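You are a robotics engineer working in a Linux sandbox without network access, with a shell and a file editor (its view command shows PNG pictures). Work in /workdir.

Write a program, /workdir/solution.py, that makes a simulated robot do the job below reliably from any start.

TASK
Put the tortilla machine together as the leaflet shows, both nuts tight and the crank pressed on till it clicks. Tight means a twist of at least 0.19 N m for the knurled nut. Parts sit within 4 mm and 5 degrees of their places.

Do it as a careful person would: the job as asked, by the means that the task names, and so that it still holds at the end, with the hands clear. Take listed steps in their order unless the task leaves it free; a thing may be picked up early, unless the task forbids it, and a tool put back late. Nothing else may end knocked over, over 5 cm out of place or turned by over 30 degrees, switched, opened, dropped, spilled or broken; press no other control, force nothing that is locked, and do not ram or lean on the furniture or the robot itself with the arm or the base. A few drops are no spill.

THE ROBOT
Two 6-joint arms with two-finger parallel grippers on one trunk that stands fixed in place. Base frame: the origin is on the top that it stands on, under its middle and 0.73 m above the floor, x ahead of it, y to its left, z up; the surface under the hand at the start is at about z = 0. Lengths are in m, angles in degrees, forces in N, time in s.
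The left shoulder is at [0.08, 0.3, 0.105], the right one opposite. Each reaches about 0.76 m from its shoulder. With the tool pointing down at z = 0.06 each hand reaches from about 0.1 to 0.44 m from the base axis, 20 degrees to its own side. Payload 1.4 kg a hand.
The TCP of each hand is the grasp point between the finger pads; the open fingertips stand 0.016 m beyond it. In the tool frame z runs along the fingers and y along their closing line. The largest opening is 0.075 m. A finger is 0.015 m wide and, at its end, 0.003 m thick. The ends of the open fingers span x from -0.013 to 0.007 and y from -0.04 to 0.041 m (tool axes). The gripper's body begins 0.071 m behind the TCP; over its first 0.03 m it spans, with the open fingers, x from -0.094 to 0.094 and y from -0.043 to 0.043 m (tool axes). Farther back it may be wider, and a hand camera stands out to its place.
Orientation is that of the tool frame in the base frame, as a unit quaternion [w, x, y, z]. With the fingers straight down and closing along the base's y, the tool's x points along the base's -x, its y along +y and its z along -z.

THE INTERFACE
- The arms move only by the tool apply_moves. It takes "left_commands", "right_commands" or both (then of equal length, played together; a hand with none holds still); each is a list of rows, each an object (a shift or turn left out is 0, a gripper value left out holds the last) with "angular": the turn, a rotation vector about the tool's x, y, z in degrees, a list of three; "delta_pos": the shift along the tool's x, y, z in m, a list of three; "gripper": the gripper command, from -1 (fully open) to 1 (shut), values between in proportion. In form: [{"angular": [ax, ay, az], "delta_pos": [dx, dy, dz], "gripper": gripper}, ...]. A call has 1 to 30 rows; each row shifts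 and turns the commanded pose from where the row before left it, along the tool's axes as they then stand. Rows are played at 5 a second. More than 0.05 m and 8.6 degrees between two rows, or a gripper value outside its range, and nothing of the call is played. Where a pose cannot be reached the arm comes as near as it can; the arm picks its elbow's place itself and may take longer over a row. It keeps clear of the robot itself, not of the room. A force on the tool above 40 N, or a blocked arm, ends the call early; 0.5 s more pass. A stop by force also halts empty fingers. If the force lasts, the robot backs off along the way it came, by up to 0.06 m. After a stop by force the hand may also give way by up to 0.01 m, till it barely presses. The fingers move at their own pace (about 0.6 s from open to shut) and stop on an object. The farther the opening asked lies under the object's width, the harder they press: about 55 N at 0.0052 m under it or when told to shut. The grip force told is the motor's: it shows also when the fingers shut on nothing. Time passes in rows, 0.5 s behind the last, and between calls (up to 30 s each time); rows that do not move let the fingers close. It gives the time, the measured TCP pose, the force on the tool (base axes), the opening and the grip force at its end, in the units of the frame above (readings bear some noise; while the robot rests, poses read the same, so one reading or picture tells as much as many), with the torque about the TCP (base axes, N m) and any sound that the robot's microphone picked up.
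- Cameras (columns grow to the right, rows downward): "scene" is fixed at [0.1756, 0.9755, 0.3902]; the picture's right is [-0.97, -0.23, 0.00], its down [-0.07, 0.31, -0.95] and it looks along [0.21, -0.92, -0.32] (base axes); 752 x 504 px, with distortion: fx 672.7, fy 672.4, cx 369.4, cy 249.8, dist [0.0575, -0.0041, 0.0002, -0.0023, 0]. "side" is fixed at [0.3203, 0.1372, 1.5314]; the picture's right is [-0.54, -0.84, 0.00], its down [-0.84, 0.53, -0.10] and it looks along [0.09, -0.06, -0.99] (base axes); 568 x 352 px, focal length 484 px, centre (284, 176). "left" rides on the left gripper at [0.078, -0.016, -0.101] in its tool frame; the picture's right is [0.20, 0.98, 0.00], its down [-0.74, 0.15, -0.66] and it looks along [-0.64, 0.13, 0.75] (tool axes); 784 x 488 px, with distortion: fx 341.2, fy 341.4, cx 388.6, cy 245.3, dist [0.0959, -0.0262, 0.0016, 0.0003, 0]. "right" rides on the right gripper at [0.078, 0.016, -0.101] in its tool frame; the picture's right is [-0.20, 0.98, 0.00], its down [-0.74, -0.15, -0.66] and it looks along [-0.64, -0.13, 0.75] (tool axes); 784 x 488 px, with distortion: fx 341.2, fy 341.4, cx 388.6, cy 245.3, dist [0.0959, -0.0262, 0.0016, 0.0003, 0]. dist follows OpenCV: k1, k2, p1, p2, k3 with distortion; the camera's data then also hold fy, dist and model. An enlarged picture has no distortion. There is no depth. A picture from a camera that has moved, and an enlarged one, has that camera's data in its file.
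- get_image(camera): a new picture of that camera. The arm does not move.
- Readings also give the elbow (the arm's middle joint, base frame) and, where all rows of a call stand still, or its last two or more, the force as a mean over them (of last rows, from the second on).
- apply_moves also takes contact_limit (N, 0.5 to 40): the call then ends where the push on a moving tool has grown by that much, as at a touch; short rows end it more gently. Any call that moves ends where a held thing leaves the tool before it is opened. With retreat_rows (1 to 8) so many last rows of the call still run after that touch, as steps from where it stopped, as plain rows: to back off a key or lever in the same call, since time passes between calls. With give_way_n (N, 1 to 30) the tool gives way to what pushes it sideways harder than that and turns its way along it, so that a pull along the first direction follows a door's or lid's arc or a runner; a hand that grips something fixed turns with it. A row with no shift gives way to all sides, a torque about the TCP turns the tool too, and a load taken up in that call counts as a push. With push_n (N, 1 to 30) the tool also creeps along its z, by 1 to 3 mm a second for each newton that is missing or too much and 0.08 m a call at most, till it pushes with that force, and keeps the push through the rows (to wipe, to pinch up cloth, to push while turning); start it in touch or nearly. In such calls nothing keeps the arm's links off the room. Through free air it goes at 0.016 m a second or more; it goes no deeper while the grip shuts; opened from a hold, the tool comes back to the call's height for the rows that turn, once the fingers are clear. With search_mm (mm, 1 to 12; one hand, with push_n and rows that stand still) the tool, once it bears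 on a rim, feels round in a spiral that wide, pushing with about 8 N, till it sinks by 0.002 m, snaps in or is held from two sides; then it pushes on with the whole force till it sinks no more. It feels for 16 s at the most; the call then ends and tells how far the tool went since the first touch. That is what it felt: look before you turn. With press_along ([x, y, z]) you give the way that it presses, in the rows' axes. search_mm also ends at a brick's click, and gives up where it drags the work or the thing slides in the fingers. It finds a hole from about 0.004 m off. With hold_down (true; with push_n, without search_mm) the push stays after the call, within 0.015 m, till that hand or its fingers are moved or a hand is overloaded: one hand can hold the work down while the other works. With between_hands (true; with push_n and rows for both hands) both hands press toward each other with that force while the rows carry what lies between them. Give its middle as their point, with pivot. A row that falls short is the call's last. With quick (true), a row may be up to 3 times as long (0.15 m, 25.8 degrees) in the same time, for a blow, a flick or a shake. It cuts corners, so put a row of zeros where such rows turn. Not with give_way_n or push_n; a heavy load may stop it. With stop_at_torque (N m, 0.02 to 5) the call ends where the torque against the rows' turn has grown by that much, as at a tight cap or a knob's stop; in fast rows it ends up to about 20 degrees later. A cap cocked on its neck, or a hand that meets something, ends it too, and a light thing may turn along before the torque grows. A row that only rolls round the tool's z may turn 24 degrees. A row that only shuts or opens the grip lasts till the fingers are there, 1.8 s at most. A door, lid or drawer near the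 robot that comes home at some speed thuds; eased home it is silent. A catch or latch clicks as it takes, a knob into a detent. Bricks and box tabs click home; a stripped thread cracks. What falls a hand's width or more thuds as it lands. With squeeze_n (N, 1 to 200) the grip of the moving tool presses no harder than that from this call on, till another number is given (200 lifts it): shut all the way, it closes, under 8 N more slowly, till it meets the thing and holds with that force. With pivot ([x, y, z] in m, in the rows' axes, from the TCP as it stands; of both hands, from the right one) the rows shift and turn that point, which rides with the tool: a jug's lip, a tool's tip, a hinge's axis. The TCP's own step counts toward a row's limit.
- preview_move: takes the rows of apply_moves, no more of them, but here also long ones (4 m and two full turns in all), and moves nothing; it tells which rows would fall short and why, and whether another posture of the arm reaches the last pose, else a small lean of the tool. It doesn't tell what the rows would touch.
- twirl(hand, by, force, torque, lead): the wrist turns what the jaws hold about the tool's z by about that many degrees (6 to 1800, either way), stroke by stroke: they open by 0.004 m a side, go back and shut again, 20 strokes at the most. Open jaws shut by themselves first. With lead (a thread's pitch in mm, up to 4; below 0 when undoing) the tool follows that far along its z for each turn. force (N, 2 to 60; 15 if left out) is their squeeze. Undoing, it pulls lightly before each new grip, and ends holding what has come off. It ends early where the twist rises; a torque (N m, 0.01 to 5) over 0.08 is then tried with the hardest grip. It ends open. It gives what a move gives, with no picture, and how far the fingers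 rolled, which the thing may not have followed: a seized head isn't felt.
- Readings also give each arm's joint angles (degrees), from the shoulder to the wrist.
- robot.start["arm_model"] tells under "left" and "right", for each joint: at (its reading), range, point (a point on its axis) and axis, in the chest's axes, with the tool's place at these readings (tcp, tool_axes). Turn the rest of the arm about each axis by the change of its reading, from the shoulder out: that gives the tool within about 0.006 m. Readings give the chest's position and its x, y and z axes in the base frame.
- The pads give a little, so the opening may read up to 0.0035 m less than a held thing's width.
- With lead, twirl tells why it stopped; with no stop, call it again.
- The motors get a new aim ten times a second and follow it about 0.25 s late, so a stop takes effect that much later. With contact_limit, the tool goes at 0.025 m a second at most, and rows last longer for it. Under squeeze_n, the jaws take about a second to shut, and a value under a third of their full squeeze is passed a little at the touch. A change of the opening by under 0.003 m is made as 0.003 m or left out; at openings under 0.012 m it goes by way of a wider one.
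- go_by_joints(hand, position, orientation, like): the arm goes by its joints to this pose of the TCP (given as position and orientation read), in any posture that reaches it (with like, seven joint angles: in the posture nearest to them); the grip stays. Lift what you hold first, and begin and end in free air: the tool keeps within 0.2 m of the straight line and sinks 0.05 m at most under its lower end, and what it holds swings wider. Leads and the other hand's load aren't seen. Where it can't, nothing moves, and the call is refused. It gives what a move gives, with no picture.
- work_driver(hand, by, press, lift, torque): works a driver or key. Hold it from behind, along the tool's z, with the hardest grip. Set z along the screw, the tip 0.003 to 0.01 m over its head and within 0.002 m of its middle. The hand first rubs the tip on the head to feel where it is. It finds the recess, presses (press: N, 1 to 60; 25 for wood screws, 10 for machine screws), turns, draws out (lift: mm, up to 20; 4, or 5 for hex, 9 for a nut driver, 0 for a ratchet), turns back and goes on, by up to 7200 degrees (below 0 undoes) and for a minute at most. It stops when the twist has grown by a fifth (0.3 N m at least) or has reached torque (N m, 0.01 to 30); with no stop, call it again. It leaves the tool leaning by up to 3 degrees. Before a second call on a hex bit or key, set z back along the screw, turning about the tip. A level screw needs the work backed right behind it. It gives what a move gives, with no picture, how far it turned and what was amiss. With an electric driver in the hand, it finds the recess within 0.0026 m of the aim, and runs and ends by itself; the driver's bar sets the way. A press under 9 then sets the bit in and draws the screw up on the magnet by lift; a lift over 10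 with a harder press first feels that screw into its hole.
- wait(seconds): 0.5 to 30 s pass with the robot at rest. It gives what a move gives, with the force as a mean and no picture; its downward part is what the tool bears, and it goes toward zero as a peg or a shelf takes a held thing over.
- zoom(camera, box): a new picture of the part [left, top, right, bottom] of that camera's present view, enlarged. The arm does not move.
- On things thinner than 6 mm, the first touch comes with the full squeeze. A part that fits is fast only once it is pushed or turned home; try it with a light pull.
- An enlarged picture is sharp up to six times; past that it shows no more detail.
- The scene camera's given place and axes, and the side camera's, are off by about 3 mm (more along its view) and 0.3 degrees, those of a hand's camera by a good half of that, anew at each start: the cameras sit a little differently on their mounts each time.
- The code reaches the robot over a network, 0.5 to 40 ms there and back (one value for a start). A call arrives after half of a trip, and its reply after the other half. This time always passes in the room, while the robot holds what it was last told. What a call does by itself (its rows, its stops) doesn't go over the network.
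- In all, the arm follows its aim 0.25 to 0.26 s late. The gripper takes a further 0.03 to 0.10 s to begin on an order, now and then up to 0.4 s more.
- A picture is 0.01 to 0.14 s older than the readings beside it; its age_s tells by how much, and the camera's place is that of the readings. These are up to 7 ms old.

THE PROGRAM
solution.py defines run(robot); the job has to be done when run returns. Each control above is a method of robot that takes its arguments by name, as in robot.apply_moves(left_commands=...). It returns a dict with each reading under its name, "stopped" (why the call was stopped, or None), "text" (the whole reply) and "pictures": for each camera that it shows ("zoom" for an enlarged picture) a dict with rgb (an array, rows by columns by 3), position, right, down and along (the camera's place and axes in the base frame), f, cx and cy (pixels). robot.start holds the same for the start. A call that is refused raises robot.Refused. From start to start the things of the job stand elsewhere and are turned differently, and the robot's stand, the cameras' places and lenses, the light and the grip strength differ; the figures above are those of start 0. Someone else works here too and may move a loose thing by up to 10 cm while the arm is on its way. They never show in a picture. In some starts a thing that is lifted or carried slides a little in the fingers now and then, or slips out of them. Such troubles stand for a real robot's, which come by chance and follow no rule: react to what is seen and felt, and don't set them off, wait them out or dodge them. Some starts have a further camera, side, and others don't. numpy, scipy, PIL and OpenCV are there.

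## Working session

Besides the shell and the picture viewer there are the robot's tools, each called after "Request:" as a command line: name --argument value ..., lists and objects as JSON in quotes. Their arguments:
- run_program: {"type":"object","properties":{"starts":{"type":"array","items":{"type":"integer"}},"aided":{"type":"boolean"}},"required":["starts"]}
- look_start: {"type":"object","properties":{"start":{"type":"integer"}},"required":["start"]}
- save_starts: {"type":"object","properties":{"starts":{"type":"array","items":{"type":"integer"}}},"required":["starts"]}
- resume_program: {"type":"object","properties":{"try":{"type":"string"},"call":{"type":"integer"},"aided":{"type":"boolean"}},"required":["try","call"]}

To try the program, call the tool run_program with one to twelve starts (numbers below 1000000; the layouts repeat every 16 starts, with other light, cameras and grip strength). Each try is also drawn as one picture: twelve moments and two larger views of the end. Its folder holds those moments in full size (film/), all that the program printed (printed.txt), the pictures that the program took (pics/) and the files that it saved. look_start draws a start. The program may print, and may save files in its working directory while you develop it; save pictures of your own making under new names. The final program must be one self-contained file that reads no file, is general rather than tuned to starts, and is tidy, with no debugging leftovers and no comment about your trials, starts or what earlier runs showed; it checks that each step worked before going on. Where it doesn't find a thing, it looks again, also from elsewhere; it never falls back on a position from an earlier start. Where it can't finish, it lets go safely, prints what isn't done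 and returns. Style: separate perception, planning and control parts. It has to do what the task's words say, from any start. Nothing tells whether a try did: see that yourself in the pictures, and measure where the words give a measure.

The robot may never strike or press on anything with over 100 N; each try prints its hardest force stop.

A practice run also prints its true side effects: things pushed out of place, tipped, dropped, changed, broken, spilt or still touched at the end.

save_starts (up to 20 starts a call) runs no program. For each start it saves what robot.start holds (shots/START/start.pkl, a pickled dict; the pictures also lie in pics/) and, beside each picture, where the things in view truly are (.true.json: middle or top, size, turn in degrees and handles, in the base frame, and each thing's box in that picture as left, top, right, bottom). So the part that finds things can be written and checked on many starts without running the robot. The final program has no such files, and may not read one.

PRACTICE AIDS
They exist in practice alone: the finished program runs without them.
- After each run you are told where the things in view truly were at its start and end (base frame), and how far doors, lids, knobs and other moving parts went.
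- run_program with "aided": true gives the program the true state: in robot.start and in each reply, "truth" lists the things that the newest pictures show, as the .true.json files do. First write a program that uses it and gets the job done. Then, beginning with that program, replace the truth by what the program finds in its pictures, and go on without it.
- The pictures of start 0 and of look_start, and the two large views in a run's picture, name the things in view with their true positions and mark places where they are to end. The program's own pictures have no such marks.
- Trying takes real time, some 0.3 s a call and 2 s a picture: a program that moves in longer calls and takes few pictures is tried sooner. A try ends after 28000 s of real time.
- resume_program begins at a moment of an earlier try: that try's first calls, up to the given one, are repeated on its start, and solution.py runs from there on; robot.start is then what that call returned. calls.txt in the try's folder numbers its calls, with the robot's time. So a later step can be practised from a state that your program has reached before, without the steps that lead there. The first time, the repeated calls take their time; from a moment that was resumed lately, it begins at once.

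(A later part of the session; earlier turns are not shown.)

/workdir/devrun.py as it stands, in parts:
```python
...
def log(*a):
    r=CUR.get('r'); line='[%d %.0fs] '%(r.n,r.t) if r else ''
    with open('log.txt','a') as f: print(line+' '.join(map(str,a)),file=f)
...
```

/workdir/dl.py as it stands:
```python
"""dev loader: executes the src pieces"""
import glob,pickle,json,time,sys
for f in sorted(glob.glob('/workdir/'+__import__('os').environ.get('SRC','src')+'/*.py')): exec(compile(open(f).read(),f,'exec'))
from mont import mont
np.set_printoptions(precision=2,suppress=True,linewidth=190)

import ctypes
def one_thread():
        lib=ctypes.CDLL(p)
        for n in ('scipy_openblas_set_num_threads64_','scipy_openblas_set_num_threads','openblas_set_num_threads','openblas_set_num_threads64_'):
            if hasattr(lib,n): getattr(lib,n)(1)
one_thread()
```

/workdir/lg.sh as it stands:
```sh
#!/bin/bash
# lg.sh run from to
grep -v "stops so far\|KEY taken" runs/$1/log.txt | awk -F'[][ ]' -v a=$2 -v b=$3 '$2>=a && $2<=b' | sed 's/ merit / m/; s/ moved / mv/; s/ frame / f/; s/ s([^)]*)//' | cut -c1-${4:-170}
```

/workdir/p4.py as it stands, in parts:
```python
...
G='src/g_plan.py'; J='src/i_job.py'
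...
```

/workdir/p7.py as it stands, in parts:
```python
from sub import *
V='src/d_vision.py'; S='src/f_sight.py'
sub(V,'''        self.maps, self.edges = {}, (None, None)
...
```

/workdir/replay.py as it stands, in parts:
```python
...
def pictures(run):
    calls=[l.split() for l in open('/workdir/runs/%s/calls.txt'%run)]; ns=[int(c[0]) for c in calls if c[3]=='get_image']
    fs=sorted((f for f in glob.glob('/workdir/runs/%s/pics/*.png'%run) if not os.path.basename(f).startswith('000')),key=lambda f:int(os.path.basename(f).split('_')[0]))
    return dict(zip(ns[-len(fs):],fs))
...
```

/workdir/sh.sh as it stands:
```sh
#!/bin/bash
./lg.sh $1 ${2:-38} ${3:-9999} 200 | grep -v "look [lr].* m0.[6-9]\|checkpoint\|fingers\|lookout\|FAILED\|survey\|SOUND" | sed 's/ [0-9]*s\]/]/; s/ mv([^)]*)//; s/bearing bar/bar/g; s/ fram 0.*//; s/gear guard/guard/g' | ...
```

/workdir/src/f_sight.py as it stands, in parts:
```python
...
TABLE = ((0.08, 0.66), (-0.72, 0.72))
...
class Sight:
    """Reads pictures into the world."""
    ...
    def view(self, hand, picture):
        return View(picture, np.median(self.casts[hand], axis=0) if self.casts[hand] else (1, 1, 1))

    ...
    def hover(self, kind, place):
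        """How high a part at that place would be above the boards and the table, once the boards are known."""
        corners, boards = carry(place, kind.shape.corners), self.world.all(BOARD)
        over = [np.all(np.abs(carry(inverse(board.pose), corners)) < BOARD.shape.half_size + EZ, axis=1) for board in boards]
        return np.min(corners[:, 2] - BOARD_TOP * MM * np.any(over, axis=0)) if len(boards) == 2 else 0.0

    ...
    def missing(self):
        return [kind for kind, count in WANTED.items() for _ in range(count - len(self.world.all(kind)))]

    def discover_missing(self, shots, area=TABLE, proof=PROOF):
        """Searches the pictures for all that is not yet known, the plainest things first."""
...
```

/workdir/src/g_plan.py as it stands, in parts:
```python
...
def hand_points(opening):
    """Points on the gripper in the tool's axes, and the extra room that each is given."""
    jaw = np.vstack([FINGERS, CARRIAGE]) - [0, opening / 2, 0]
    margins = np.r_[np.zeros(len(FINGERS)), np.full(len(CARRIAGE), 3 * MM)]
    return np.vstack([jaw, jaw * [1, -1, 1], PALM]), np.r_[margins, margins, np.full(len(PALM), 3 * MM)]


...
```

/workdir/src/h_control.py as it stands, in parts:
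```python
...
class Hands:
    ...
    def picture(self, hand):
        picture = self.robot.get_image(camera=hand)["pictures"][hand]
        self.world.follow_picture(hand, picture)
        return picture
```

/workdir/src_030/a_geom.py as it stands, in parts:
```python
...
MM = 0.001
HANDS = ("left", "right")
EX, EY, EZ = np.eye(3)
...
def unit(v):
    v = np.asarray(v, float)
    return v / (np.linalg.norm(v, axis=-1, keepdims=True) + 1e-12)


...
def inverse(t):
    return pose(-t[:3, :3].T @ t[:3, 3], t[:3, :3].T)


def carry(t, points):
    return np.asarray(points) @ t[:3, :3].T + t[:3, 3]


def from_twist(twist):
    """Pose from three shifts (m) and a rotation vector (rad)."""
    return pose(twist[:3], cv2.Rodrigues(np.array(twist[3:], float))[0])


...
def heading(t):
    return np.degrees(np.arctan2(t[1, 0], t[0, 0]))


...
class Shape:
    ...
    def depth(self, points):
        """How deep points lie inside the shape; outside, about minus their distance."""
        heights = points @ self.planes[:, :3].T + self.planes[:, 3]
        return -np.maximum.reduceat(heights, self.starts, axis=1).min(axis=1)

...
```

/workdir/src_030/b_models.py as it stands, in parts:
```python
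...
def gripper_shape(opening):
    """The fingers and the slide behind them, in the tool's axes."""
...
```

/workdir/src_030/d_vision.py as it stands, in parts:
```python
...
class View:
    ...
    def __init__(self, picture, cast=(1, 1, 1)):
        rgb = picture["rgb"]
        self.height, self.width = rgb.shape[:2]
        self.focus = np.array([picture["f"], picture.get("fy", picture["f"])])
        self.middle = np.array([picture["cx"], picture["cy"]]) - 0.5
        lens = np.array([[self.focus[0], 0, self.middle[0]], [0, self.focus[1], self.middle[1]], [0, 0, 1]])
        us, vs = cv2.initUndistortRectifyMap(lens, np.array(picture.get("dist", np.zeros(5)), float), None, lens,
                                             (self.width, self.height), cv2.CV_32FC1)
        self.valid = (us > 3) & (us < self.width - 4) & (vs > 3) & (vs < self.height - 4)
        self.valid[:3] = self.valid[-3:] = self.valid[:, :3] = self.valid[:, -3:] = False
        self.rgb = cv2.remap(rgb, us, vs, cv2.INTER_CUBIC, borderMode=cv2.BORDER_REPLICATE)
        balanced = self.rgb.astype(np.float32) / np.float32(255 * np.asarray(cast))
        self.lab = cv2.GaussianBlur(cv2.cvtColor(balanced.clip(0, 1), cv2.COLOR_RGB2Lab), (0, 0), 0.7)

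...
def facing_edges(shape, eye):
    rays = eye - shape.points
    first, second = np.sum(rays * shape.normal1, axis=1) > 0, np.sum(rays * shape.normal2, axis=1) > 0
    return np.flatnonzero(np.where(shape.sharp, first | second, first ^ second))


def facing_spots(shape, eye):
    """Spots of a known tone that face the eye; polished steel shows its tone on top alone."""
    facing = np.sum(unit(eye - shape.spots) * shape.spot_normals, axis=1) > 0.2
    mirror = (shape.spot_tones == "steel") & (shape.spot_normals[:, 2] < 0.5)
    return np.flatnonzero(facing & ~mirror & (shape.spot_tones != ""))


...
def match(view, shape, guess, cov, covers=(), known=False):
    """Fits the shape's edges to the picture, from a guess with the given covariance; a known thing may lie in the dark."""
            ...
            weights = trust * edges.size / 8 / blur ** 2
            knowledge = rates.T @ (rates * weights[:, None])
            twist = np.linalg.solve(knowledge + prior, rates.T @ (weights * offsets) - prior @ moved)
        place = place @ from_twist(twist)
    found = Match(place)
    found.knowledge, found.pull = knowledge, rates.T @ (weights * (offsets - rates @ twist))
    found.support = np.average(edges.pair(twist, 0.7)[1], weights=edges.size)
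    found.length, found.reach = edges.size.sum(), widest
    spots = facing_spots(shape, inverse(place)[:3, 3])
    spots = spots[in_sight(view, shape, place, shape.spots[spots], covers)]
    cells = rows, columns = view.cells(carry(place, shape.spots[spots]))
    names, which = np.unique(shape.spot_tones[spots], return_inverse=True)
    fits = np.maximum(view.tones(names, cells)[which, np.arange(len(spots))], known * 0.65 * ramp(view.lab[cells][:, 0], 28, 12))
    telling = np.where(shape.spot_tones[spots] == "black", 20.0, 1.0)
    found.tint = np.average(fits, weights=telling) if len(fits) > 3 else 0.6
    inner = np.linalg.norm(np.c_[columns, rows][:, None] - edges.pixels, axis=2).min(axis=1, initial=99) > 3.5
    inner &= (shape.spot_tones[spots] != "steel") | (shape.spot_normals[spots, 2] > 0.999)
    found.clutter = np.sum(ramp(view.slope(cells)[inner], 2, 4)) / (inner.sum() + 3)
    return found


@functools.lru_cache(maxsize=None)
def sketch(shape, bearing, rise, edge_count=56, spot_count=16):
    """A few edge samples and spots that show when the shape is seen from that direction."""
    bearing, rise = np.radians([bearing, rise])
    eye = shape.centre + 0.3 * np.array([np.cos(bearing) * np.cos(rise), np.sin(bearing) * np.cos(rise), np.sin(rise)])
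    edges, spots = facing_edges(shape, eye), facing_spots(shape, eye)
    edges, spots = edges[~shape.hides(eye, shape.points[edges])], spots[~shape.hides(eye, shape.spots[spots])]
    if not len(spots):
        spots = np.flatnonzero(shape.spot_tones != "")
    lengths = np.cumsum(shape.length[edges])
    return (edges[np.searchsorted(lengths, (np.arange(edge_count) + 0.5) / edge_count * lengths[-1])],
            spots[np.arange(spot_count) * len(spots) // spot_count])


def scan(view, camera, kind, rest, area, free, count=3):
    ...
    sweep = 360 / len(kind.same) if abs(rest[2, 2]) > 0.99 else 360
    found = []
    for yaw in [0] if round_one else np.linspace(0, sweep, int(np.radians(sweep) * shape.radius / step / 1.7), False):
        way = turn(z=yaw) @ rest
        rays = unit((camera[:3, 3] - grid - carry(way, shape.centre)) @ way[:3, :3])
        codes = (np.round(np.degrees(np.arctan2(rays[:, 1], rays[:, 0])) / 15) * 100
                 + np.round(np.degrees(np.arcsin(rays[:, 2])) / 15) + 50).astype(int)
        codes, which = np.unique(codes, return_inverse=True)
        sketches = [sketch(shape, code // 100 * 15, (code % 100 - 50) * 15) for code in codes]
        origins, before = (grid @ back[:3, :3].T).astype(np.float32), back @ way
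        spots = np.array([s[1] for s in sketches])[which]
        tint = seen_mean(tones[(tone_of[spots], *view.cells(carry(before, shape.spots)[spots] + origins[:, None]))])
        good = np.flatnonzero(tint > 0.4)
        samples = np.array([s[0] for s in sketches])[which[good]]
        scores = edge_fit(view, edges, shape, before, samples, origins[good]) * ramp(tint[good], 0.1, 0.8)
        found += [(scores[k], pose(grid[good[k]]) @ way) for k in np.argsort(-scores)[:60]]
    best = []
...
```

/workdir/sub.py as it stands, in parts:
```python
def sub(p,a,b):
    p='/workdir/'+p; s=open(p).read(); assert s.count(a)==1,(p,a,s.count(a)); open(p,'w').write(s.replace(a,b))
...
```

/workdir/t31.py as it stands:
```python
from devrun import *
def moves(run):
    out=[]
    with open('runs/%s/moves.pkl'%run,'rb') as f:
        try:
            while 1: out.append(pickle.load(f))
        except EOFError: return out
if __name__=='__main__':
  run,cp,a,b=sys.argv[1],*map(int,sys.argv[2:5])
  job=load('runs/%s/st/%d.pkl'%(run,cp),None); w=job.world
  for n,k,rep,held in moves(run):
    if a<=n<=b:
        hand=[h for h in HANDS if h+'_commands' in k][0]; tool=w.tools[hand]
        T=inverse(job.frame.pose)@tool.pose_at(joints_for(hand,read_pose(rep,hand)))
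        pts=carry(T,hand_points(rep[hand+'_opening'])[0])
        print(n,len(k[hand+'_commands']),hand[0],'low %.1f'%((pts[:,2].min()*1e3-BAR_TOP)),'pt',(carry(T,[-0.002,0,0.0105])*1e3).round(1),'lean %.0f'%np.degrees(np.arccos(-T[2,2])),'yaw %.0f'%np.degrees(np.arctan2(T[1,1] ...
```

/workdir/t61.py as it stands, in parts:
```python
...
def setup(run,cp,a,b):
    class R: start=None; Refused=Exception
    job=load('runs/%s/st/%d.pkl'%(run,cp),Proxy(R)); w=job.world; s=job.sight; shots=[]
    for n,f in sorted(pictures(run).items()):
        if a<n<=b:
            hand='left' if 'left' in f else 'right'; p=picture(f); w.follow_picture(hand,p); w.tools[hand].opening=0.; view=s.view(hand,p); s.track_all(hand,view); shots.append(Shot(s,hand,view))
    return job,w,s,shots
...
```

```bash
cd /workdir && cat > p14.py <<'EOF'
from sub import *
V='src/d_vision.py'
sub(V,'''        self.middle = np.array([picture["cx"], picture["cy"]]) - 0.5
''','''        self.middle = np.array([picture["cx"], picture["cy"]]) - 0.5
        self.up = np.array([picture[axis][2] for axis in ("right", "down", "along")])
''')
sub(V,'''def facing_spots(shape, eye):
    """Spots of a known tone that face the eye; polished steel shows its tone on top alone."""
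    facing = np.sum(unit(eye - shape.spots) * shape.spot_normals, axis=1) > 0.2
    mirror = (shape.spot_tones == "steel") & (shape.spot_normals[:, 2] < 0.5)
''','''def facing_spots(shape, eye, up=EZ):
    """Spots of a known tone that face the eye; polished steel shows its tone only where it faces up."""
    facing = np.sum(unit(eye - shape.spots) * shape.spot_normals, axis=1) > 0.2
    mirror = (shape.spot_tones == "steel") & (shape.spot_normals @ up < 0.5)
''')
sub(V,'''    spots = facing_spots(shape, inverse(place)[:3, 3])
    spots = spots[in_sight''','''    up = view.up @ place[:3, :3]
    spots = facing_spots(shape, inverse(place)[:3, 3], up)
    spots = spots[in_sight''')
sub(V,'''(shape.spot_normals[spots, 2] > 0.999)''','''(shape.spot_normals[spots] @ up > 0.97) & shape.flat[spots]''') if 0 else None
sub(V,'''(shape.spot_normals[spots, 2] > 0.999)''','''(np.abs(shape.spot_normals[spots]).max(axis=1) > 0.999)''')
sub(V,'''def sketch(shape, bearing, rise, edge_count=56, spot_count=16):''','''def sketch(shape, bearing, rise, edge_count=56, spot_count=16, up=(0, 0, 1)):''')
sub(V,'''facing_edges(shape, eye), facing_spots(shape, eye)''','''facing_edges(shape, eye), facing_spots(shape, eye, up)''')
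sub(V,'''sketch(shape, code // 100 * 15, (code % 100 - 50) * 15) for''','''sketch(shape, code // 100 * 15, (code % 100 - 50) * 15, up=tuple(rest[2, :3])) for''')
EOF
python p14.py; python t61.py 032_start1603 66 66 74 BAR 234 276 8; python t61.py 032_start4809 66 66 74 BAR 211 315 14;  python t61.py 032_start4814 67 67 74 BAR 206 126 14; grep -n "def follow_picture" -A12 src/e_world.py
```

```text
0 ['0.33 [ 96 326  17] t0 h90', '0.32 [ 96 310  17] t0 h90', '0.27 [ 96 286  17] t0 h90']
1 ['0.18 [ 84 270  12] t80 h90', '0.16 [104 253  12] t80 h-90', '0.13 [104 233  12] t80 h-90']
2 []
0 ['0.26 [221 286  17] t0 h53', '0.17 [217 270  17] t0 h60', '0.14 [246 290  17] t0 h75']
1 ['0.29 [242 286  12] t80 h-120', '0.18 [225 286  12] t80 h60', '0.15 [230 274  12] t80 h-128']
2 ['0.16 [234 278  17] t180 h60', '0.12 [262 322  17] t180 h68']
0 ['0.21 [ 96 274  17] t0 h90', '0.19 [225 290  17] t0 h53', '0.14 [100 257  17] t0 h82']
1 ['0.44 [238 282  12] t80 h-128', '0.21 [221 286  12] t80 h60', '0.20 [209 237  12] t80 h-120']
2 ['0.16 [234 286  17] t180 h60', '0.12 [ 92 266  17] t180 h90']
     m0.00 sup0.00 tint0.00 clut0.00 len0     m0.00 sup0.00 tint0.00 clut0.00 len0     m0.80 sup0.80 tint0.93 clut0.00 len684
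 [238 282  12] t80 h-128 -> [237 279   7] t77 h-125 ev 0.35
     m0.00 sup0.00 tint0.00 clut0.00 len0     m0.56 sup0.68 tint0.60 clut0.00 len84     m0.80 sup0.80 tint0.93 clut0.00 len684
 [242 286  12] t80 h-120 -> [238 280   7] t77 h-125 ev 0.36
     m0.00 sup0.00 tint0.00 clut0.00 len0     m0.00 sup0.00 tint0.00 clut0.00 len0     m0.36 sup0.49 tint0.53 clut0.03 len525
 [225 286  12] t80 h60 -> [225 286  12] t80 h60 ev -0.09
0 ['0.30 [ 84 337  17] t0 h90', '0.13 [ 84 321  17] t0 h90', '0.12 [ 84 353  17] t0 h90']
1 ['0.18 [ 92 341  12] t80 h-90']
2 []
0 ['0.44 [197 317  17] t0 h90', '0.36 [201 300  17] t0 h90', '0.14 [197 345  17] t0 h98']
1 ['0.23 [201 317  12] t80 h-90', '0.14 [193 317  12] t80 h98', '0.12 [193 317  12] t80 h-112']
2 ['0.49 [205 317  17] t180 h90', '0.14 [205 333  17] t180 h90', '0.12 [193 317  17] t180 h68']
0 ['0.18 [ 84 341  17] t0 h90', '0.15 [ 84 357  17] t0 h90']
1 ['0.12 [197 313  12] t80 h-83']
2 ['0.18 [197 313  17] t180 h98']
     m0.00 sup0.00 tint0.00 clut0.00 len0     m0.77 sup0.77 tint0.90 clut0.01 len369     m0.65 sup0.65 tint0.89 clut0.00 len186
 [205 317  17] t180 h90 -> [204 317  13] t178 h94 ev 0.43
     m0.00 sup0.00 tint0.00 clut0.00 len0     m0.79 sup0.79 tint0.79 clut0.00 len240     m0.69 sup0.69 tint0.97 clut0.00 len186
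 [197 317  17] t0 h90 -> [204 315   0] t10 h92 ev 0.41
     m0.00 sup0.00 tint0.00 clut0.00 len0     m0.54 sup0.62 tint0.64 clut0.07 len312     m0.44 sup0.44 tint1.00 clut0.00 len129
 [201 317  12] t80 h-90 -> [206 319   8] t101 h-87 ev 0.08
0 ['0.35 [205 132  17] t0 h150', '0.33 [230 116  17] t0 h142', '0.25 [242  99  17] t0 h135']
1 ['0.22 [217 120  12] t80 h142', '0.21 [246 111  12] t80 h-38', '0.20 [326  71  12] t80 h180']
2 ['0.41 [209 120  17] t180 h150', '0.32 [246  95  17] t180 h142', '0.19 [201 116  17] t180 h128']
0 ['0.53 [205 120  17] t0 h150', '0.34 [217 107  17] t0 h142', '0.29 [230  95  17] t0 h135']
1 ['0.29 [209 124  12] t80 h-38', '0.28 [197 111  12] t80 h150', '0.25 [221  95  12] t80 h150']
2 ['0.45 [209 120  17] t180 h150', '0.31 [250  95  17] t180 h150', '0.22 [238  91  17] t180 h128']
0 ['0.45 [201 124  17] t0 h150', '0.26 [221 111  17] t0 h150', '0.24 [181 136  17] t0 h150']
1 ['0.30 [217 120  12] t80 h150', '0.24 [209 120  12] t80 h-30', '0.21 [258  99  12] t80 h158']
2 ['0.49 [209 120  17] t180 h150', '0.24 [246  99  17] t180 h150', '0.18 [177 144  17] t180 h142']
     m0.71 sup0.73 tint0.72 clut0.08 len504     m0.87 sup0.88 tint0.83 clut0.11 len417     m0.49 sup0.56 tint0.67 clut0.13 len480
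 [205 120  17] t0 h150 -> [208 122   2] t6 h148 ev 0.72
     m0.76 sup0.76 tint0.81 clut0.00 len726     m0.69 sup0.69 tint0.76 clut0.00 len582     m0.78 sup0.78 tint0.76 clut0.00 len645
 [209 120  17] t180 h150 -> [208 121  19] t175 h148 ev 0.88
     m0.72 sup0.75 tint0.71 clut0.10 len504     m0.86 sup0.86 tint0.82 clut0.11 len420     m0.49 sup0.56 tint0.67 clut0.12 len480
 [201 124  17] t0 h150 -> [208 122   2] t6 h148 ev 0.71
124:    def follow_picture(self, hand, picture):
125-        self.follow(hand, camera_pose(picture) @ inverse(self.told_mounts[hand]))
126-
127-    def loosen(self, body, cov):
128-        self.cov[body.cells, body.cells] += cov
129-
130-    def reset(self, thing, place, cov, parent=None):
131-        thing.place, thing.parent = place, parent
132-        self.cov[thing.cells] = 0
133-        self.cov[:, thing.cells] = 0
134-        self.loosen(thing, cov)
135-
136-    def attach(self, thing, parent):
```

```bash
cd /workdir && sed -i "s/p=picture(f); w.follow_picture(hand,p);/p=picture(f); w.follow(other_hand(hand),forward(other_hand(hand),Worker.PARK)); w.follow_picture(hand,p);/" t61.py && cat > t62.py <<'EOF'
"""offline: search as in the run, on its pictures"""
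from t61 import *
f=lambda kind,T:'%s t%.0f h%.0f'%((carry(T,kind.shape.centre)*1e3).round().astype(int),np.degrees(np.arccos(T[2,2])),heading(T))
_r=Sight.refine
def refine(s,shots,kind,g):
    o=_r(s,shots,kind,g); print('    refine',kind.name,f(kind,o[1]),'ev %.2f hover %.1f'%(o[0],s.hover(kind,o[1])*1e3)); return o
Sight.refine=refine
import re
for run in sys.argv[1:]:
    L=open('runs/%s/log.txt'%run).read().split('\n'); cps=sorted(int(x[:-4]) for x in os.listdir('runs/%s/st'%run))
    for k,l in enumerate(L):
        m=re.match(r'\[(\d+) \d+s\] search \[(.*?)\] (.*)',l)
        if m and int(m[1]) in cps and 'toppled' in L[k-1]:
            n=int(m[1]); near=np.array(list(map(float,m[2].split())))*1e-3; ps=[p for p in sorted(pictures(run)) if p>n][:3]
            tr=next(x for x in L[k:] if 'TRUE' in x)
            print(run,n,m[3],near,tr[:150])
            job,w,s,shots=setup(run,n,n,ps[-1])
            s.discover_missing(shots,[np.clip([c-.16,c+.16],*e) for c,e in zip(near,TABLE)],0.45); print('    missing',[k.name for k in s.missing()])
EOF
ls runs | grep "03[12]"; time python t62.py $(ls runs | grep "^032")
```

```text
031_start1603
031_start3208
031_start4812
032_start1603
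032_start3205
032_start4809
032_start4814
032_start6413
032_start1603 66 ['bearing bar'] [0.24 0.28 0.03] [112 258s]    TRUE [('bar', [234, 276, 8], 146.0, 78), ('bar', [447, 251, 22], -89.0, 0)]
    refine bearing bar [237 280   9] t80 h-124 ev 0.88 hover 0.4
    missing []
032_start1603 239 ['bearing bar', 'bearing bar'] [0.55 0.19 0.  ] [282 700s]    TRUE [('bar', [233, 277, 9], 146.0, 90), ('bar', [226, 280, 32], -82.0, 180)]
    refine bearing bar [658 148   1] t70 h-105 ev -0.19 hover -12.3
    missing ['bearing bar']
032_start1603 393 ['bearing bar', 'bearing bar', 'nut'] [ 0.33 -0.21  0.02] [461 1169s]    TRUE [('nut', [352, 262, 16], -89.0, 0), ('nut', [325, 15, 113], 28.0, 180)]
    refine bearing bar [ 257 -180   11] t83 h-88 ev -0.01 hover -5.7
    missing ['bearing bar', 'nut']
032_start3205 51 ['white roller'] [0.34 0.36 0.07] [137 246s]    TRUE [('roller', [349, 26, 80], -180.0, 90), ('roller', [295, 364, 35], -180.0, 90)]
    refine white roller [344 356  33] t0 h-0 ev 0.89 hover 1.4
    missing []
032_start3205 169 ['crank'] [ 0.37 -0.29  0.04] [212 374s]    TRUE [('crank', [345, -85, 54], -179.0, 90)]
    refine crank [ 331 -277   16] t180 h120 ev 0.90 hover -1.7
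    missing []
032_start4809 66 ['bearing bar'] [0.2  0.32 0.04] [106 239s]    TRUE [('bar', [211, 315, 14], -178.0, 180), ('bar', [440, 188, 22], -90.0, 0)]
    refine bearing bar [203 316  15] t179 h93 ev 0.86 hover 0.7
    missing []
032_start4809 248 ['bearing bar', 'bearing bar'] [0.38 0.19 0.03] [333 802s]    TRUE [('bar', [211, 315, 14], -178.0, 180), ('bar', [324, 102, 100], 90.0, 0)]
    refine bearing bar [378 199  15] t89 h-179 ev 0.54 hover -2.8
    refine bearing bar [515 272  16] t29 h90 ev 0.01 hover 1.5
    missing ['bearing bar']
032_start4809 362 ['bearing bar', 'nut'] [0.44 0.2  0.03] [447 1056s]    TRUE [('nut', [325, -35, 126], 44.0, 0), ('nut', [289, 200, 16], -90.0, 0)]
    refine bearing bar [524 137  11] t58 h-95 ev -0.05 hover -2.6
    refine nut [443 201  15] t180 h1 ev 1.22 hover -0.3
    missing ['bearing bar']
032_start4809 475 ['nut'] [0.24 0.24 0.04] [512 1197s]    TRUE [('nut', [325, -35, 126], 44.0, 0), ('nut', [261, 19, 261], -153.0, 84)]
    refine nut [238 238  13] t151 h-97 ev 0.88 hover 0.1
    missing []
032_start4814 67 ['bearing bar'] [0.2  0.12 0.04] [106 208s]    TRUE [('bar', [326, -136, 119], 90.0, 180), ('bar', [440, 88, 22], -90.0, 0)]
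    refine bearing bar [207 122  21] t177 h148 ev 0.92 hover 2.1
    missing []
032_start4814 136 ['bearing bar'] [0.41 0.11 0.03] [178 387s]    TRUE [('bar', [326, -136, 119], 90.0, 180), ('bar', [416, 113, 16], -90.0, 78)]
    refine bearing bar [415 114  15] t81 h-180 ev 0.83 hover -1.8
    missing []
032_start4814 320 ['nut'] [0.35 0.16 0.03] [375 800s]    TRUE [('nut', [325, 1, 126], -148.0, 0), ('nut', [325, -135, 126], -111.0, 0)]
    refine nut [351 160  15] t180 h-87 ev 1.14 hover -0.3
    missing []
032_start6413 94 ['lid'] [ 0.24 -0.21  0.05] [161 310s]    TRUE [('lid', [328, 35, 167], 90.0, 0), ('slide', [357, -193, 23], -93.0, 0)]
    refine lid [ 225 -192   19] t178 h131 ev 0.64 hover 1.7
    missing []
032_start6413 176 ['gear guard'] [ 0.2  -0.17  0.02] [190 388s]    TRUE [('guard', [202, -123, 6], 95.0, 90)]
    refine gear guard [ 199 -124    4] t86 h-174 ev 1.11 hover -1.2
    missing []
real	1m6.279s
user	1m4.700s
sys	0m0.883s
```

```bash
cd /workdir && ./lg.sh 032_start4809 482 520 220 | cut -c1-200 | head -40; cat src/c_kin.py | sed -n 1,60p; ./sh.sh 032_start6413 170 400 | head -60
```

```text
[483 1132s] searched; missing []
[483 1132s] approach: no grasp
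[483 1132s] approach: no grasp
[483 1132s] look again nut
[484 1139s]  lookout True [ 20. -19. 110.  85.  75. -60.]
[485 1139s]  look l nut m0.74  mv(-0.5 -0.1 -0.2|-0.5 0.1 0.8) at (-81.5 204.3 19.2|-113.2 109.6 -28.2) fram 0.59/1014
[487 1150s]  lookout True [60. -2. 95. 68. 75. 60.]
[488 1150s]  look r nut m0.81  mv(0.2 0.1 0.7|0.6 0.4 0.3) at (-81.3 204.0 18.5|-112.5 109.8 -29.1) fram 0.64/943
[488 1150s] approach: no grasp
[491 1159s]  look l nut m0.82  mv(-0.2 0.0 -0.5|-0.3 -0.5 -1.1) at (-81.5 204.3 18.9|-113.8 108.7 -28.6) fram 0.73/1443
[493 1161s]  look l nut m0.76  mv(-0.0 0.0 -0.6|0.2 -0.2 0.1) at (-81.9 204.3 19.5|-113.5 108.5 -28.5) fram 0.68/1245
[493 1161s] approach nut left c5.9 rel0.0 w24.8 (1.9 -4.4 -2.3|-29.7 19.3 111.0) MEETING (251.5 29.3 260.7|87.9 -67.4 113.8)
[496 1166s]  fingers l 0.0 -> 22.4 F 53.1
[498 1168s]  look l nut m0.76  mv(-1.0 -0.9 -3.0|-0.7 -1.2 0.2) at (-83.7 205.9 50.3|-112.8 108.9 -26.4) fram 0.67/1338
[500 1173s]  look l nut m0.74  mv(1.5 -1.0 0.9|0.8 0.4 0.5) at (-69.3 -7.4 261.9|86.3 -66.0 116.2) fram 0.71/743
[502 1178s]  look r nut m0.76  mv(-0.5 -0.1 0.9|0.0 -0.3 -0.0) at (-68.5 -9.5 262.9|86.7 -66.2 116.0) fram 0.71/1072
[504 1179s]  look r nut m0.81  mv(-0.2 0.1 -0.2|0.1 -0.1 -0.0) at (-68.7 -9.5 262.7|86.9 -66.1 116.0) fram 0.79/759
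[504 1179s] approach nut right c3.9 rel0.0 w24.8 (6.6 2.2 18.1|167.4 26.5 -44.9) 
[509 1191s]  fingers r 0.0 -> 24.3 F 52.6
[512 1197s] STOP apply_moves stopped in row 11 (left hand): the force on the tool passed its limit at 42 N (the readings are from after the stop) (hand on the other arm); the commanded pose is now the
[512 1197s] KEY stopped in row 11 (left hand) the force on the tool passed its limit at 42 N (the readings are from after the stop) (hand on the other arm); the commanded pose is now the measured one
[512 1197s] PRINT nut: the left hand was stopped (stopped in row 11 (left hand): the force on the tool passed its limit at 42 N (the readings are from after the stop) (hand on the other arm); the comm
[512 1197s] FAILED nut 
[512 1197s]    TRUE [('nut', [325, -35, 126], 44.0, 0), ('nut', [261, 19, 261], -153.0, 84)]
[513 1198s]  fingers r 0.0 -> 24.3 F 52.5
[514 1202s] STOP apply_moves stopped in row 12 (left hand): the force on the tool passed its limit at 42 N (the readings are from after the stop) (hand on the other arm); the commanded pose is now the
[514 1202s] KEY stopped in row 12 (left hand) the force on the tool passed its limit at 42 N (the readings are from after the stop) (hand on the other arm); the commanded pose is now the measured one
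[514 1202s] PRINT nut: the left hand was stopped (stopped in row 12 (left hand): the force on the tool passed its limit at 42 N (the readings are from after the stop) (hand on the other arm); the comm
[514 1202s] FAILED nut 
[514 1202s]    TRUE [('nut', [325, -35, 126], 44.0, 0), ('nut', [261, 19, 261], -153.0, 84)]
[515 1202s]  fingers r 0.0 -> 22.0 F 52.8
[516 1206s] SOUND ['heard: thud']
[516 1206s] STOP apply_moves stopped in row 10 (left hand): the force on the tool passed its limit at 42 N (the readings are from after the stop) (hand on the other arm); the commanded pose is now the
[516 1206s] KEY heard thud
[516 1206s] KEY stopped in row 10 (left hand) the force on the tool passed its limit at 42 N (the readings are from after the stop) (hand on the other arm); the commanded pose is now the measured one
[516 1206s] PRINT nut: the left hand was stopped (stopped in row 10 (left hand): the force on the tool passed its limit at 42 N (the readings are from after the stop) (hand on the other arm); the comm
[516 1206s] FAILED nut 
[516 1206s]    TRUE [('nut', [325, -35, 126], 44.0, 0), ('nut', [261, 19, 261], -153.0, 84)]
[517 1207s]  fingers r 0.0 -> 0.0 F 41.0
[517 1207s] search [294. 117. 280.] ['nut']


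# =============================================================================
# Models: the arms
# =============================================================================

LIMITS = np.array([[-148, 148], [-88, 118], [2, 175], [-88, 88], [2, 178], [-118, 118]], float)
COMPLIANCE = np.array([0.72, 0.72, 0.72, 5.7, 5.7, 5.7])  # degrees per N m
UPPER_ARM, FOREARM, WRIST, TOOL = 0.264, (0.245, 0.06), 0.074, (0.044, 0.0, 0.1663)


def side_of(hand):
    return 1 if hand == "left" else -1


def other_hand(hand):
    return HANDS[hand == HANDS[0]]


def arm_base(hand):
    return np.array([0.06, 0.3 * side_of(hand), 0.105])


def arm_frames(hand, q):
    """Poses of shoulder, elbow, the two wrist joints and the tool at joint angles q (degrees)."""
    side = side_of(hand)
    shoulder = pose(arm_base(hand)) @ turn(z=-side * q[0]) @ shift(0.02) @ turn(y=q[1])
    elbow = shoulder @ shift(z=UPPER_ARM) @ turn(y=q[2] - 90)
    bend = elbow @ shift(FOREARM[0], 0, FOREARM[1]) @ turn(y=q[3])
    swivel = bend @ shift(WRIST) @ turn(z=side * (q[4] - 90)) @ turn(y=90)
    return shoulder, elbow, bend, swivel, swivel @ turn(z=-side * q[5]) @ shift(*TOOL)


def forward(hand, q):
    return arm_frames(hand, q)[-1]


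def joints_for(hand, tools):
    """Joint angles (degrees) for one tool pose or a stack of them; NaN where out of reach."""
    side, axes = side_of(hand), tools[..., :3, :3]
    wrist = tools[..., :3, 3] - axes @ TOOL - arm_base(hand)
    yaw = np.arctan2(wrist[..., 1], wrist[..., 0])
    cos, sin = np.cos(yaw)[..., None], np.sin(yaw)[..., None]
    ahead = cos * axes[..., 0, :] + sin * axes[..., 1, :]
    across, up = cos * axes[..., 1, :] - sin * axes[..., 0, :], axes[..., 2, :]
    dip = np.arctan2(-up[..., 2], ahead[..., 2])
    reach = np.hypot(wrist[..., 0], wrist[..., 1]) - 0.02 - WRIST * np.cos(dip)
    height = wrist[..., 2] + WRIST * np.sin(dip)
    far = np.hypot(reach, height)
    corner = (UPPER_ARM ** 2 + far ** 2 - np.hypot(*FOREARM) ** 2) / (2 * UPPER_ARM * far)
    lean = np.arctan2(reach, height) - np.arccos(np.where(np.abs(corner) < 0.995, corner, np.nan))
    slope = (np.arctan2(UPPER_ARM * np.cos(lean) - height, reach - UPPER_ARM * np.sin(lean))
             + np.arctan2(FOREARM[1], FOREARM[0]))
    normal = np.sin(dip)[..., None] * ahead + np.cos(dip)[..., None] * up
    roll = np.arctan2(normal[..., 1], -normal[..., 0])
    swing = np.arcsin(np.clip(across[..., 2], -1, 1))
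    return np.degrees(np.stack([-side * yaw, lean, slope - lean + np.pi / 2, dip - slope,
                                np.pi / 2 + side * swing, -side * roll], axis=-1))


[173] CHAOS drop guard (198.9 -165.2 22.4|-70.2 0.2 -0.1)
[176] search [ 201. -165.   22.] ['guard']
[184] searched; missing []
[184] approach: no grasp
[184] look again guard
[190] approach: no grasp
[190] PRINT guard: the guard cannot be gripped where it seems to lie
[190]    TRUE [('guard', [202, -123, 6], 95.0, 90)]
[190] search [ 205. -173.    2.] ['guard']
[196] searched; missing []
[196] approach: no grasp
[196] look again guard
[203] approach: no grasp
[207] approach guard right c5.9 rel0.0 w3.5 (-7.2 -19.9 96.8|20.5 116.4 116.4) MEETING (243.9 -30.5 217.8|-48.7 13.7 -27.7)
[218] approach guard left c2.5 rel12.0 w12.0 (-39.4 -4.0 100.3|0.0 160.0 0.0) 
[239]  lower 41.5->11.0: 12.6 [ 2. -2.  2.]
[241]  look l guard m0.55  at (-1.1 93.5 23.7|0.0 0.2 0.2) hopp 0.80/2262
[244] look again guard
[249]  look r guard m0.20 NOT TAKEN at (-2.5 96.8 16.4|1.1 0.1 0.1)
[249] PRINT guard: the guard does not sit right
[249]    TRUE [('guard', [326, 122, 61], -90.0, 1)]
[252] approach: no grasp
[252] look again guard
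[257] approach: no grasp
[261] approach guard right c15.2 rel0.0 w4.0 (-55.7 0.0 84.5|0.0 100.0 0.0) MEETING (247.2 -36.1 188.6|-35.5 10.5 50.9)
[273] approach guard left c4.0 rel12.0 w12.0 (-38.0 -4.0 105.3|0.0 180.0 0.0) 
[278] PRINT guard: the guard is not where it was
[278]    TRUE [('guard', [243, -5, 233], -31.0, 36)]
[291]  lower 41.5->11.0: 37.3 [-1.  0.  1.]
[295]  wiggle False
[312]  lower 41.5->11.0: 37.0 [-0.  0.  1.]
[316]  wiggle True
[321]  lower 35.0->11.0: 9.6 [-1. -1. -0.]
[338]  lower 41.5->11.0: 37.0 [-1.  3.  2.]
[342]  wiggle True
[345]  lower 35.0->11.0: 24.1 [-2. -1.  2.]
[346]  wiggle True
[349]  lower 22.1->11.0: 11.9 [-0. -1.  0.]
[354] DONE guard (-4.0 93.3 11.6|0.2 -0.2 -0.0)
[354]    TRUE [('guard', [326, 123, 62], -90.0, 0)]
```

```bash
cd /workdir && ./lg.sh 032_start6413 239 250 220 | cut -c1-200 | head -30; python crop.py 032_start6413 244:o 246:o 249:o 2>&1 | tail -1; ls runs/032_start6413/ov | sed -n '/024/p' | tr '\n' ' '
```

```text
[239 486s]  lower 41.5->11.0: 12.6 [ 2. -2.  2.]
[241 486s]  look l gear guard m0.55  mv(-0.6 -0.5 -0.3|-0.0 0.4 0.1) at (-1.1 93.5 23.7|0.0 0.2 0.2) hopp 0.80/2262
[244 490s]  look l gear guard m0.82  mv(-1.3 -0.9 1.9|1.3 0.1 -0.1) at (-2.4 92.6 13.7|1.3 0.2 0.1) hopp 0.81/2524
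[244 490s] look again gear guard
[245 494s]  lookout True [ 40.  -2.  95.  68.  90. -30.]
[246 494s]  look l gear guard m0.81  mv(-0.1 4.2 2.6|-0.2 -0.1 -0.0) at (-2.5 96.8 16.4|1.1 0.1 0.1) lid 0.79/223
[248 503s]  lookout True [60.  8. 81. 84. 89. 60.]
[249 503s]  look r gear guard m0.20 NOT TAKEN mv(0.0 -0.0 -0.0|-0.0 0.0 -0.0) at (-2.5 96.8 16.4|1.1 0.1 0.1) fram 0.68/1276
[249 503s] PRINT gear guard: the gear guard does not sit right
[249 503s] FAILED gear guard 
[249 503s]    TRUE [('guard', [326, 122, 61], -90.0, 1)]
TypeError: cannot unpack non-iterable NoneType object
0024.jpg 0241.jpg 0244.jpg 0246.jpg 0249.jpg 
```

```bash
cd /workdir && cat > t63.py <<'EOF'
from t31 import *
mv={m[0]:m for m in moves('032_start4809')}
for n in (509,510,511,512,514,516):
    if n not in mv: continue
    r=mv[n][2]; ql,qr=(np.array(r[h+'_joint angles'],float) for h in HANDS)
    print(n,len(mv[n][1].get('left_commands',[])),r['left_position'],ql,'|',r['right_position'],qr)
EOF
python t63.py; python crop.py 032_start4809 504 2>&1 | tail -1; ls runs/032_start4809/ | head -20; sed -n 60,96p src/c_kin.py; sed -n 1,75p src/e_world.py
```

```text
509 0 [0.244, 0.025, 0.2833] [ 34.8 -30.7   0.  125.5  11.1  52.5  33.4] | [0.2556, 0.0148, 0.2731] [31.6  3.7  0.  96.9 50.6 28.3 69.6]
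510 4 [0.2454, 0.0257, 0.2801] [ 34.8 -30.7   0.  125.9  11.2  53.   33.2] | [0.2533, 0.0137, 0.2739] [31.5  3.6  0.  96.9 51.2 27.7 68.9]
511 5 [0.2427, 0.0442, 0.2852] [ 30.9 -33.3   0.  125.6  14.9  49.2  30.9] | [0.2492, 0.0275, 0.2794] [33.8  3.6  0.  96.9 46.9 27.9 73.2]
512 25 [0.2421, 0.0613, 0.2871] [ 27.7 -33.6   0.  121.8  24.3  48.4  29.8] | [0.2494, 0.0471, 0.2838] [36.4  5.3  0.  95.8 41.9 28.  79.3]
514 23 [0.265, 0.0925, 0.2867] [ 19.4 -28.    0.  112.4  39.3  45.6  20.6] | [0.2704, 0.0754, 0.2872] [38.5  6.9  0.  94.7 30.9 33.9 87.5]
516 18 [0.281, 0.1235, 0.2862] [ 11.7 -20.7   0.  102.2  55.7  43.9  15.8] | [0.2971, 0.1013, 0.2942] [40.2  8.3  0.  94.1 19.3 41.6 92.5]
TypeError: cannot unpack non-iterable NoneType object
calls.txt
film
film.png
log.txt
moves.pkl
ov
pics
printed.txt
solution.py
st

def slack(q):
    """Degrees left to the nearest joint limit."""
    return np.nan_to_num(np.minimum(q - LIMITS[:, 0], LIMITS[:, 1] - q).min(axis=-1), nan=-99.0)


def joint_twists(hand, q):
    """The tool's twist, in its own axes, for one degree of each joint."""
    back = inverse(forward(hand, q))
    return np.array([to_twist(back @ forward(hand, q + 0.01 * step)) * 100 for step in np.eye(6)]).T


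def yielding(hand, q, point, force):
    """How far (degrees) the joints give way to a force, in the base's axes, on a point in the tool's axes."""
    local = forward(hand, q)[:3, :3].T @ force
    return COMPLIANCE * np.degrees(np.r_[local, np.cross(point, local)] @ joint_twists(hand, q))


def bending(q):
    """How the joints' offsets and their sag under the links' weight add to the angles read."""
    lean, slope, dip = np.moveaxis(np.radians(np.cumsum(q[..., 1:4], axis=-1) - [0, 104, 90]), -1, 0)
    out = np.zeros(q.shape + (11,))
    out[..., :6] = np.eye(6)
    out[..., 1, 6] = np.sin(lean)
    out[..., 1, 7] = out[..., 2, 8] = np.cos(slope)
    out[..., 2, 9] = out[..., 3, 10] = np.cos(dip)
    return out


def read_pose(reading, hand):
    w, x, y, z = reading[hand + "_orientation"]
    return pose(reading[hand + "_position"], Rotation.from_quat([x, y, z, w]).as_matrix())


def camera_pose(picture):
    left, _, right = np.linalg.svd(np.c_[picture["right"], picture["down"], picture["along"]])
    return pose(picture["position"], left @ right)


# =============================================================================
# Perception: where arms, cameras and things are believed to be
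# =============================================================================

class Body:
    """Something with an uncertain place in its parent's axes (no parent: the base frame)."""

    def __init__(self, cells, place, parent=None, kind=None):
        self.cells, self.place, self.parent, self.kind = cells, place, parent, kind

    @property
    def pose(self):
        return self.place if self.parent is None else self.parent.pose @ self.place

    @property
    def held(self):
        return isinstance(self.parent, Tool)

    def rates(self, size):
        """The body's twist for a change of each of the filter's values."""
        out = np.zeros((6, size)) if self.parent is None else adjoint(inverse(self.place)) @ self.parent.rates(size)
        out[:, self.cells] += np.eye(6)
        return out

    def correct(self, change):
        self.place = self.place @ from_twist(change[self.cells])


class Tool(Body):
    """A hand: its reading, bent by the joints' offsets and sag, shifted, and a small rest that drifts."""

    REST, PLAY = spread(1.2, 1.2, 1.2, 0.3, 0.3, 0.3), spread(0.3, 0.3, 0.3, 0.08, 0.08, 0.08)
    BEND, OFFSET = np.diag([1.0, 1.0, 1.0, 9.0, 9.0, 9.0] + [0.5] * 5), np.eye(3) * (15 * MM) ** 2

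    def __init__(self, hand, extend, reading):
        super().__init__(extend(self.REST), np.eye(4))
        self.hand, self.opening = hand, reading[hand + "_opening"]
        self.bend, self.bend_cells = np.zeros(11), extend(self.BEND)
        self.offset, self.offset_cells = np.zeros(3), extend(self.OFFSET)
        self.q = joints_for(hand, read_pose(reading, hand))

    @property
    def pose(self):
        return self.pose_at(self.q)

    def true_joints(self, q):
        return q + bending(q) @ self.bend

    def pose_at(self, q):
        return pose(self.offset) @ forward(self.hand, self.true_joints(q)) @ self.place

    def joints_at(self, tools):
        """The joint readings at which the tool truly has that pose, or those poses."""
        true = joints_for(self.hand, pose(-self.offset) @ tools @ inverse(self.place))
        return true - bending(true - bending(true) @ self.bend) @ self.bend

    def rates(self, size):
        out = super().rates(size)
        out[:, self.bend_cells] = joint_twists(self.hand, self.true_joints(self.q)) @ bending(self.q)
        out[:3, self.offset_cells] = self.pose[:3, :3].T
        return out

    def correct(self, change):
        super().correct(change)
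        self.bend, self.offset = self.bend + change[self.bend_cells], self.offset + change[self.offset_cells]


class World:
    """A Kalman filter over both arms, their cameras and all things found."""

    FLOOR = spread(0.15, 0.15, 0.15, 0.12, 0.12, 0.12)

    def __init__(self, start):
```

```bash
cd /workdir && cat t54.py; cat t14.py; cat > t64.py <<'EOF'
"""clearance between the two hands at the hand-overs of a run"""
from t31 import *
import re
for run in sys.argv[1:]:
    L=open('runs/%s/log.txt'%run).read().split('\n'); G=[]
    for k,l in enumerate(L):
        m=re.match(r'\[(\d+) \d+s\] approach (.*) (left|right) c(\S+) rel\S+ w(\S+) \((.*?)\) ?(MEETING)?',l)
        if m:
            v=np.array(list(map(float,m[6].replace('|',' ').split()))); G.append((int(m[1]),m[2],m[3],float(m[4]),float(m[5])*MM,from_twist(np.r_[v[:3]*MM,np.radians(v[3:])]),m[7]))
    for a,b in zip(G,G[1:]):
        if a[6] and a[2]!=b[2]:
            out=[]
            for ea,eb in ((0,14),(0,7),(0,0),(6,0)):
                pts=carry(inverse(a[5])@b[5],hand_points(b[4]+eb*MM)[0]); out.append(-gripper_shape(a[4]+ea*MM).depth(pts).max()*1e3)
            print(run,b[0],b[1],'c',a[3],b[3],np.round(out,1))
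EOF
python t64.py $(ls runs | grep "^03[12]")
```

```text
"""offline: relay planner on overturned parts. python t54.py name count"""
from devtools import *
from t14 import truth_world
def mm(T): t=to_twist(T); return '(%.0f %.0f %.0f|%.0f %.0f %.0f)'%(*t[:3]*1e3,*np.degrees(t[3:]))
R=np.random.default_rng(1)
def lean(T): return np.degrees(np.arccos(-T[2,2]))
for name in sys.argv[2:]:
  for s in range(int(sys.argv[1])):
    kind=[k for k in WANTED if name in k.name.split()][0]
    for r,rest in enumerate(kind.rests[1:],1):
        w=truth_world(int(R.integers(16))); frame=w.all(FRAME)[0]; used=[]
        for seat in leaflet():
            th=[t for t in w.all(seat.kind) if t not in used][0]
            if seat.kind is kind: break
            th.place=seat.pose(frame,np.eye(4)); used.append(th)
        for o in w.things:
            if o.kind is HOLDER and kind is GUARD: o.place=shift(5,5)
        c=carry(th.pose,kind.shape.centre)-[0.03*(kind is GUARD),0,0]
        if kind is GUARD: c[1]-=0.09
        th.place=shift(c[0],c[1],0.008)@turn(z=R.uniform(0,360))@rest
        t0=time.time(); d=choose_grasp(w,th,seat); t1=time.time()
        if d: print(name,r,'direct %.1f'%d.cost); continue
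        g=choose_relay(w,th,seat,lifting_grips_of(kind),()); t2=time.time()
        if g is None: print(name,r,(c*1e3).round(),'NONE %.0f %.0f'%(t1-t0,t2-t1),flush=True); continue
        tool=w.tools[g.hand]; la=lean(th.pose@g.grip.place)
        tool.q=tool.joints_at(g.meeting@g.grip.place); tool.opening=g.grip.width; th.parent,th.place=tool,inverse(g.grip.place)
        b=choose_grasp(w,th,seat)
        print(name,r,(c*1e3).round(),g.hand[0],'c%.1f w%.1f'%(g.cost,g.grip.width*1e3),'lean %.0f'%la,'meet',tool.q.round(),b and ('c%.1f'%b.cost,w.tools[b.hand].joints_at(th.pose@b.grip.place).round().tolist()),'%.0f %.0f'%(t1-t0,t2-t1),flush=True)
from devtools import *
def truth_world(s):
    st=pickle.load(open(f'shots/{s}/start.pkl','rb')); w=World(st)
    for t in truth_list(s):
        k,T=truth_pose(t)
        if k is None: continue
        if k is BAR and t.get('tilt',0)>3: T=shift(z=0.004)@T
        if k is NUT and t.get('tilt',0)>3: T=pose(t['centre'])@turn(x=57)@pose(-k.shape.centre)
        th=w.add(k,T,World.FLOOR)
        if k in STANDS: w.add(STANDS[k],T,World.FLOOR)
    w.rack=shift(0.819,w.all(FRAME)[0].pose[1,3]+0.0125-0.365)
    for h in HANDS: w.tools[h].q=np.array([-30,-8,92,83,90,0.])
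    return w
def report(w,th,seat,g,t0,paths=False):
    frame=w.all(FRAME)[0]; t1=time.time()
    tool=w.tools[g.hand]; P=th.pose@g.grip.place; Q=seat.pose(frame,g.variant)@g.grip.place; sp=Space(w,g.hand,without=[th])
    qa,qb=tool.joints_at(P),tool.joints_at(Q)
    info='room %.1f %.1f over %.0f'%(sp.room(qa,g.grip.width+.014)*1e3,sp.room(tool.joints_at(pose(seat.way_out*g.release)@Q),g.grip.width+.004)*1e3,sp.overreach(qa)*1e3)
    n=''
    if paths:
        L=taking_poses(tool,th.pose,g.grip.place[None],False)[0,3]
        th.parent,th.place=tool,inverse(g.grip.place)
        try: n=len(Space(w,g.hand,th).path(tool.joints_at(L),tool.joints_at(pose(seat.way_out*seat.stops[0])@Q),g.grip.width))
        except Trouble: n='NOPATH'
    th.parent,th.place=None,seat.pose(frame,g.variant,g.release if seat.kind in (SLIDE,CRANK) else 0)
    print('  %-12s %s c%.1f rel%.1f w%.0f at'%(seat.name,g.hand[0],g.cost,g.release*1e3,g.grip.width*1e3),(g.grip.place[:3,3]*1e3).round().astype(int),'z',P[:3,2].round(1),Q[:3,2].round(1),'sl %d %d'%(slack(qa),slack(qb)),info,n,'%.0fs'%(t1-t0))
if __name__=='__main__':
  only=[a for a in sys.argv[1:] if not a.isdigit()]
  for s in [int(a) for a in sys.argv[1:] if a.isdigit()]:
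    w=truth_world(s); frame=w.all(FRAME)[0]; used=[]; print('start',s)
    for seat in leaflet():
        t0=time.time(); ths=[t for t in w.all(seat.kind) if t not in used]
        if only and not any(o in seat.name for o in only): ths[0].place=seat.pose(frame,np.eye(4)); used.append(ths[0]); continue
        g,th=min([(choose_grasp(w,t,seat),t) for t in ths],key=lambda e:e[0].cost if e[0] else 99); used.append(th)
        if (g is None or g.cost>8) and seat.kind is not GUARD:
            lb=lay_by(w,th); g1=choose_grasp(w,th,lb)
            if g1: print('   direct',g and round(g.cost,1),'via',(lb.pose(frame,g1.variant)[:2,3]*1e3).round(),round(heading(lb.pose(frame,g1.variant)))); report(w,th,lb,g1,t0); g=choose_grasp(w,th,seat)
        if g is None: print('  ',seat.name,'NONE'); th.place=seat.pose(frame,np.eye(4)); continue
        report(w,th,seat,g,t0,True)
        if seat.kind in (SLIDE,):
            t0=time.time()
            if seat.kind is SLIDE: s2=Seat('push',SLIDE,at(-3.3,0,11.8),(30,),way_out=-EX); pk=pokes(SLIDE,(-61.8,0,17),EX)
            else: s2=Seat('press',CRANK,at(SLOT_X,-79,AXLE_Z),(10,),way_out=-EY,variants=[(turn(y=90),0)]); pk=pokes(CRANK,(0,-26,0),EY,28); th.place=s2.pose(frame,turn(y=90),0.01)
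            g=choose_grasp(w,th,s2,pk)
            if g is None: print('   push NONE',len(pk))
            else: report(w,th,s2,g,t0)
031_start1603 53 chaos c 3.7 1.9 [ 9.2 10.8 12.3 11.7]
031_start1603 191 chaos c 6.8 4.4 [5.9 4.  2.3 1.9]
031_start3208 83 gear guard c 2.5 1.2 [8.3 8.5 8.7 7.9]
031_start3208 141 chaos c 9.1 4.0 [92.  92.2 92.5 94.4]
031_start3208 187 hopper c 6.4 2.3 [56.8 58.5 60.2 59. ]
031_start4812 292 gear guard c 3.7 1.6 [3.5 5.  7.1 6.4]
032_start1603 53 chaos c 3.6 2.7 [17.  18.1 18.7 18.1]
032_start1603 225 chaos c 7.2 5.0 [3.5 6.  8.9 9. ]
032_start1603 380 chaos c 6.9 3.3 [ 5.8  2.9  0.1 -0.4]
032_start3205 83 white roller c 3.7 2.0 [ 9.2 10.4 11.1 11.1]
032_start3205 156 chaos c 12.5 4.7 [13.1 13.3 15.1 14. ]
032_start4809 54 chaos c 6.7 3.6 [12.1 12.1 12.1 12.1]
032_start4809 236 chaos c 3.2 1.8 [18.3 19.4 20.6 20.3]
032_start4809 309 bearing bar c 4.2 2.0 [8.8 9.6 9.8 8.7]
032_start4809 350 chaos c 7.2 3.6 [7.5 5.8 2.8 2.7]
032_start4809 422 nut c 8.0 3.4 [4.2 2.8 0.4 1.7]
032_start4809 463 chaos c 7.1 3.0 [6.9 5.4 2.9 2.9]
032_start4809 504 nut c 5.9 3.9 [4.  3.7 2.7 4.3]
032_start4809 547 nut c 10.2 2.4 [7.7 6.1 2.8 2.7]
032_start4814 54 chaos c 6.2 2.8 [11.2 11.2 11.2 11.2]
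032_start4814 123 chaos c 3.1 1.1 [ 8.8 10.  10.6  9.4]
032_start4814 220 bearing bar c 5.6 1.5 [4.9 5.3 5.8 3.6]
032_start4814 266 chaos c 7.1 3.1 [ 2.8 -0.7 -1.5 -0.6]
032_start4814 307 chaos c 7.1 3.5 [5.5 5.1 1.9 3.9]
032_start4814 352 nut c 11.0 3.0 [5.9 4.8 2.7 2.7]
032_start6413 80 chaos c 5.3 3.4 [ 9.5 11.9 14.3 14.3]
032_start6413 128 lid c 5.6 2.8 [13.6 15.2 16.7 18.2]
032_start6413 218 gear guard c 5.9 2.5 [5.8 6.9 8.3 7.5]
032_start6413 273 gear guard c 15.2 4.0 [ 3.2 -0.1 -1.5 -0.1]
```

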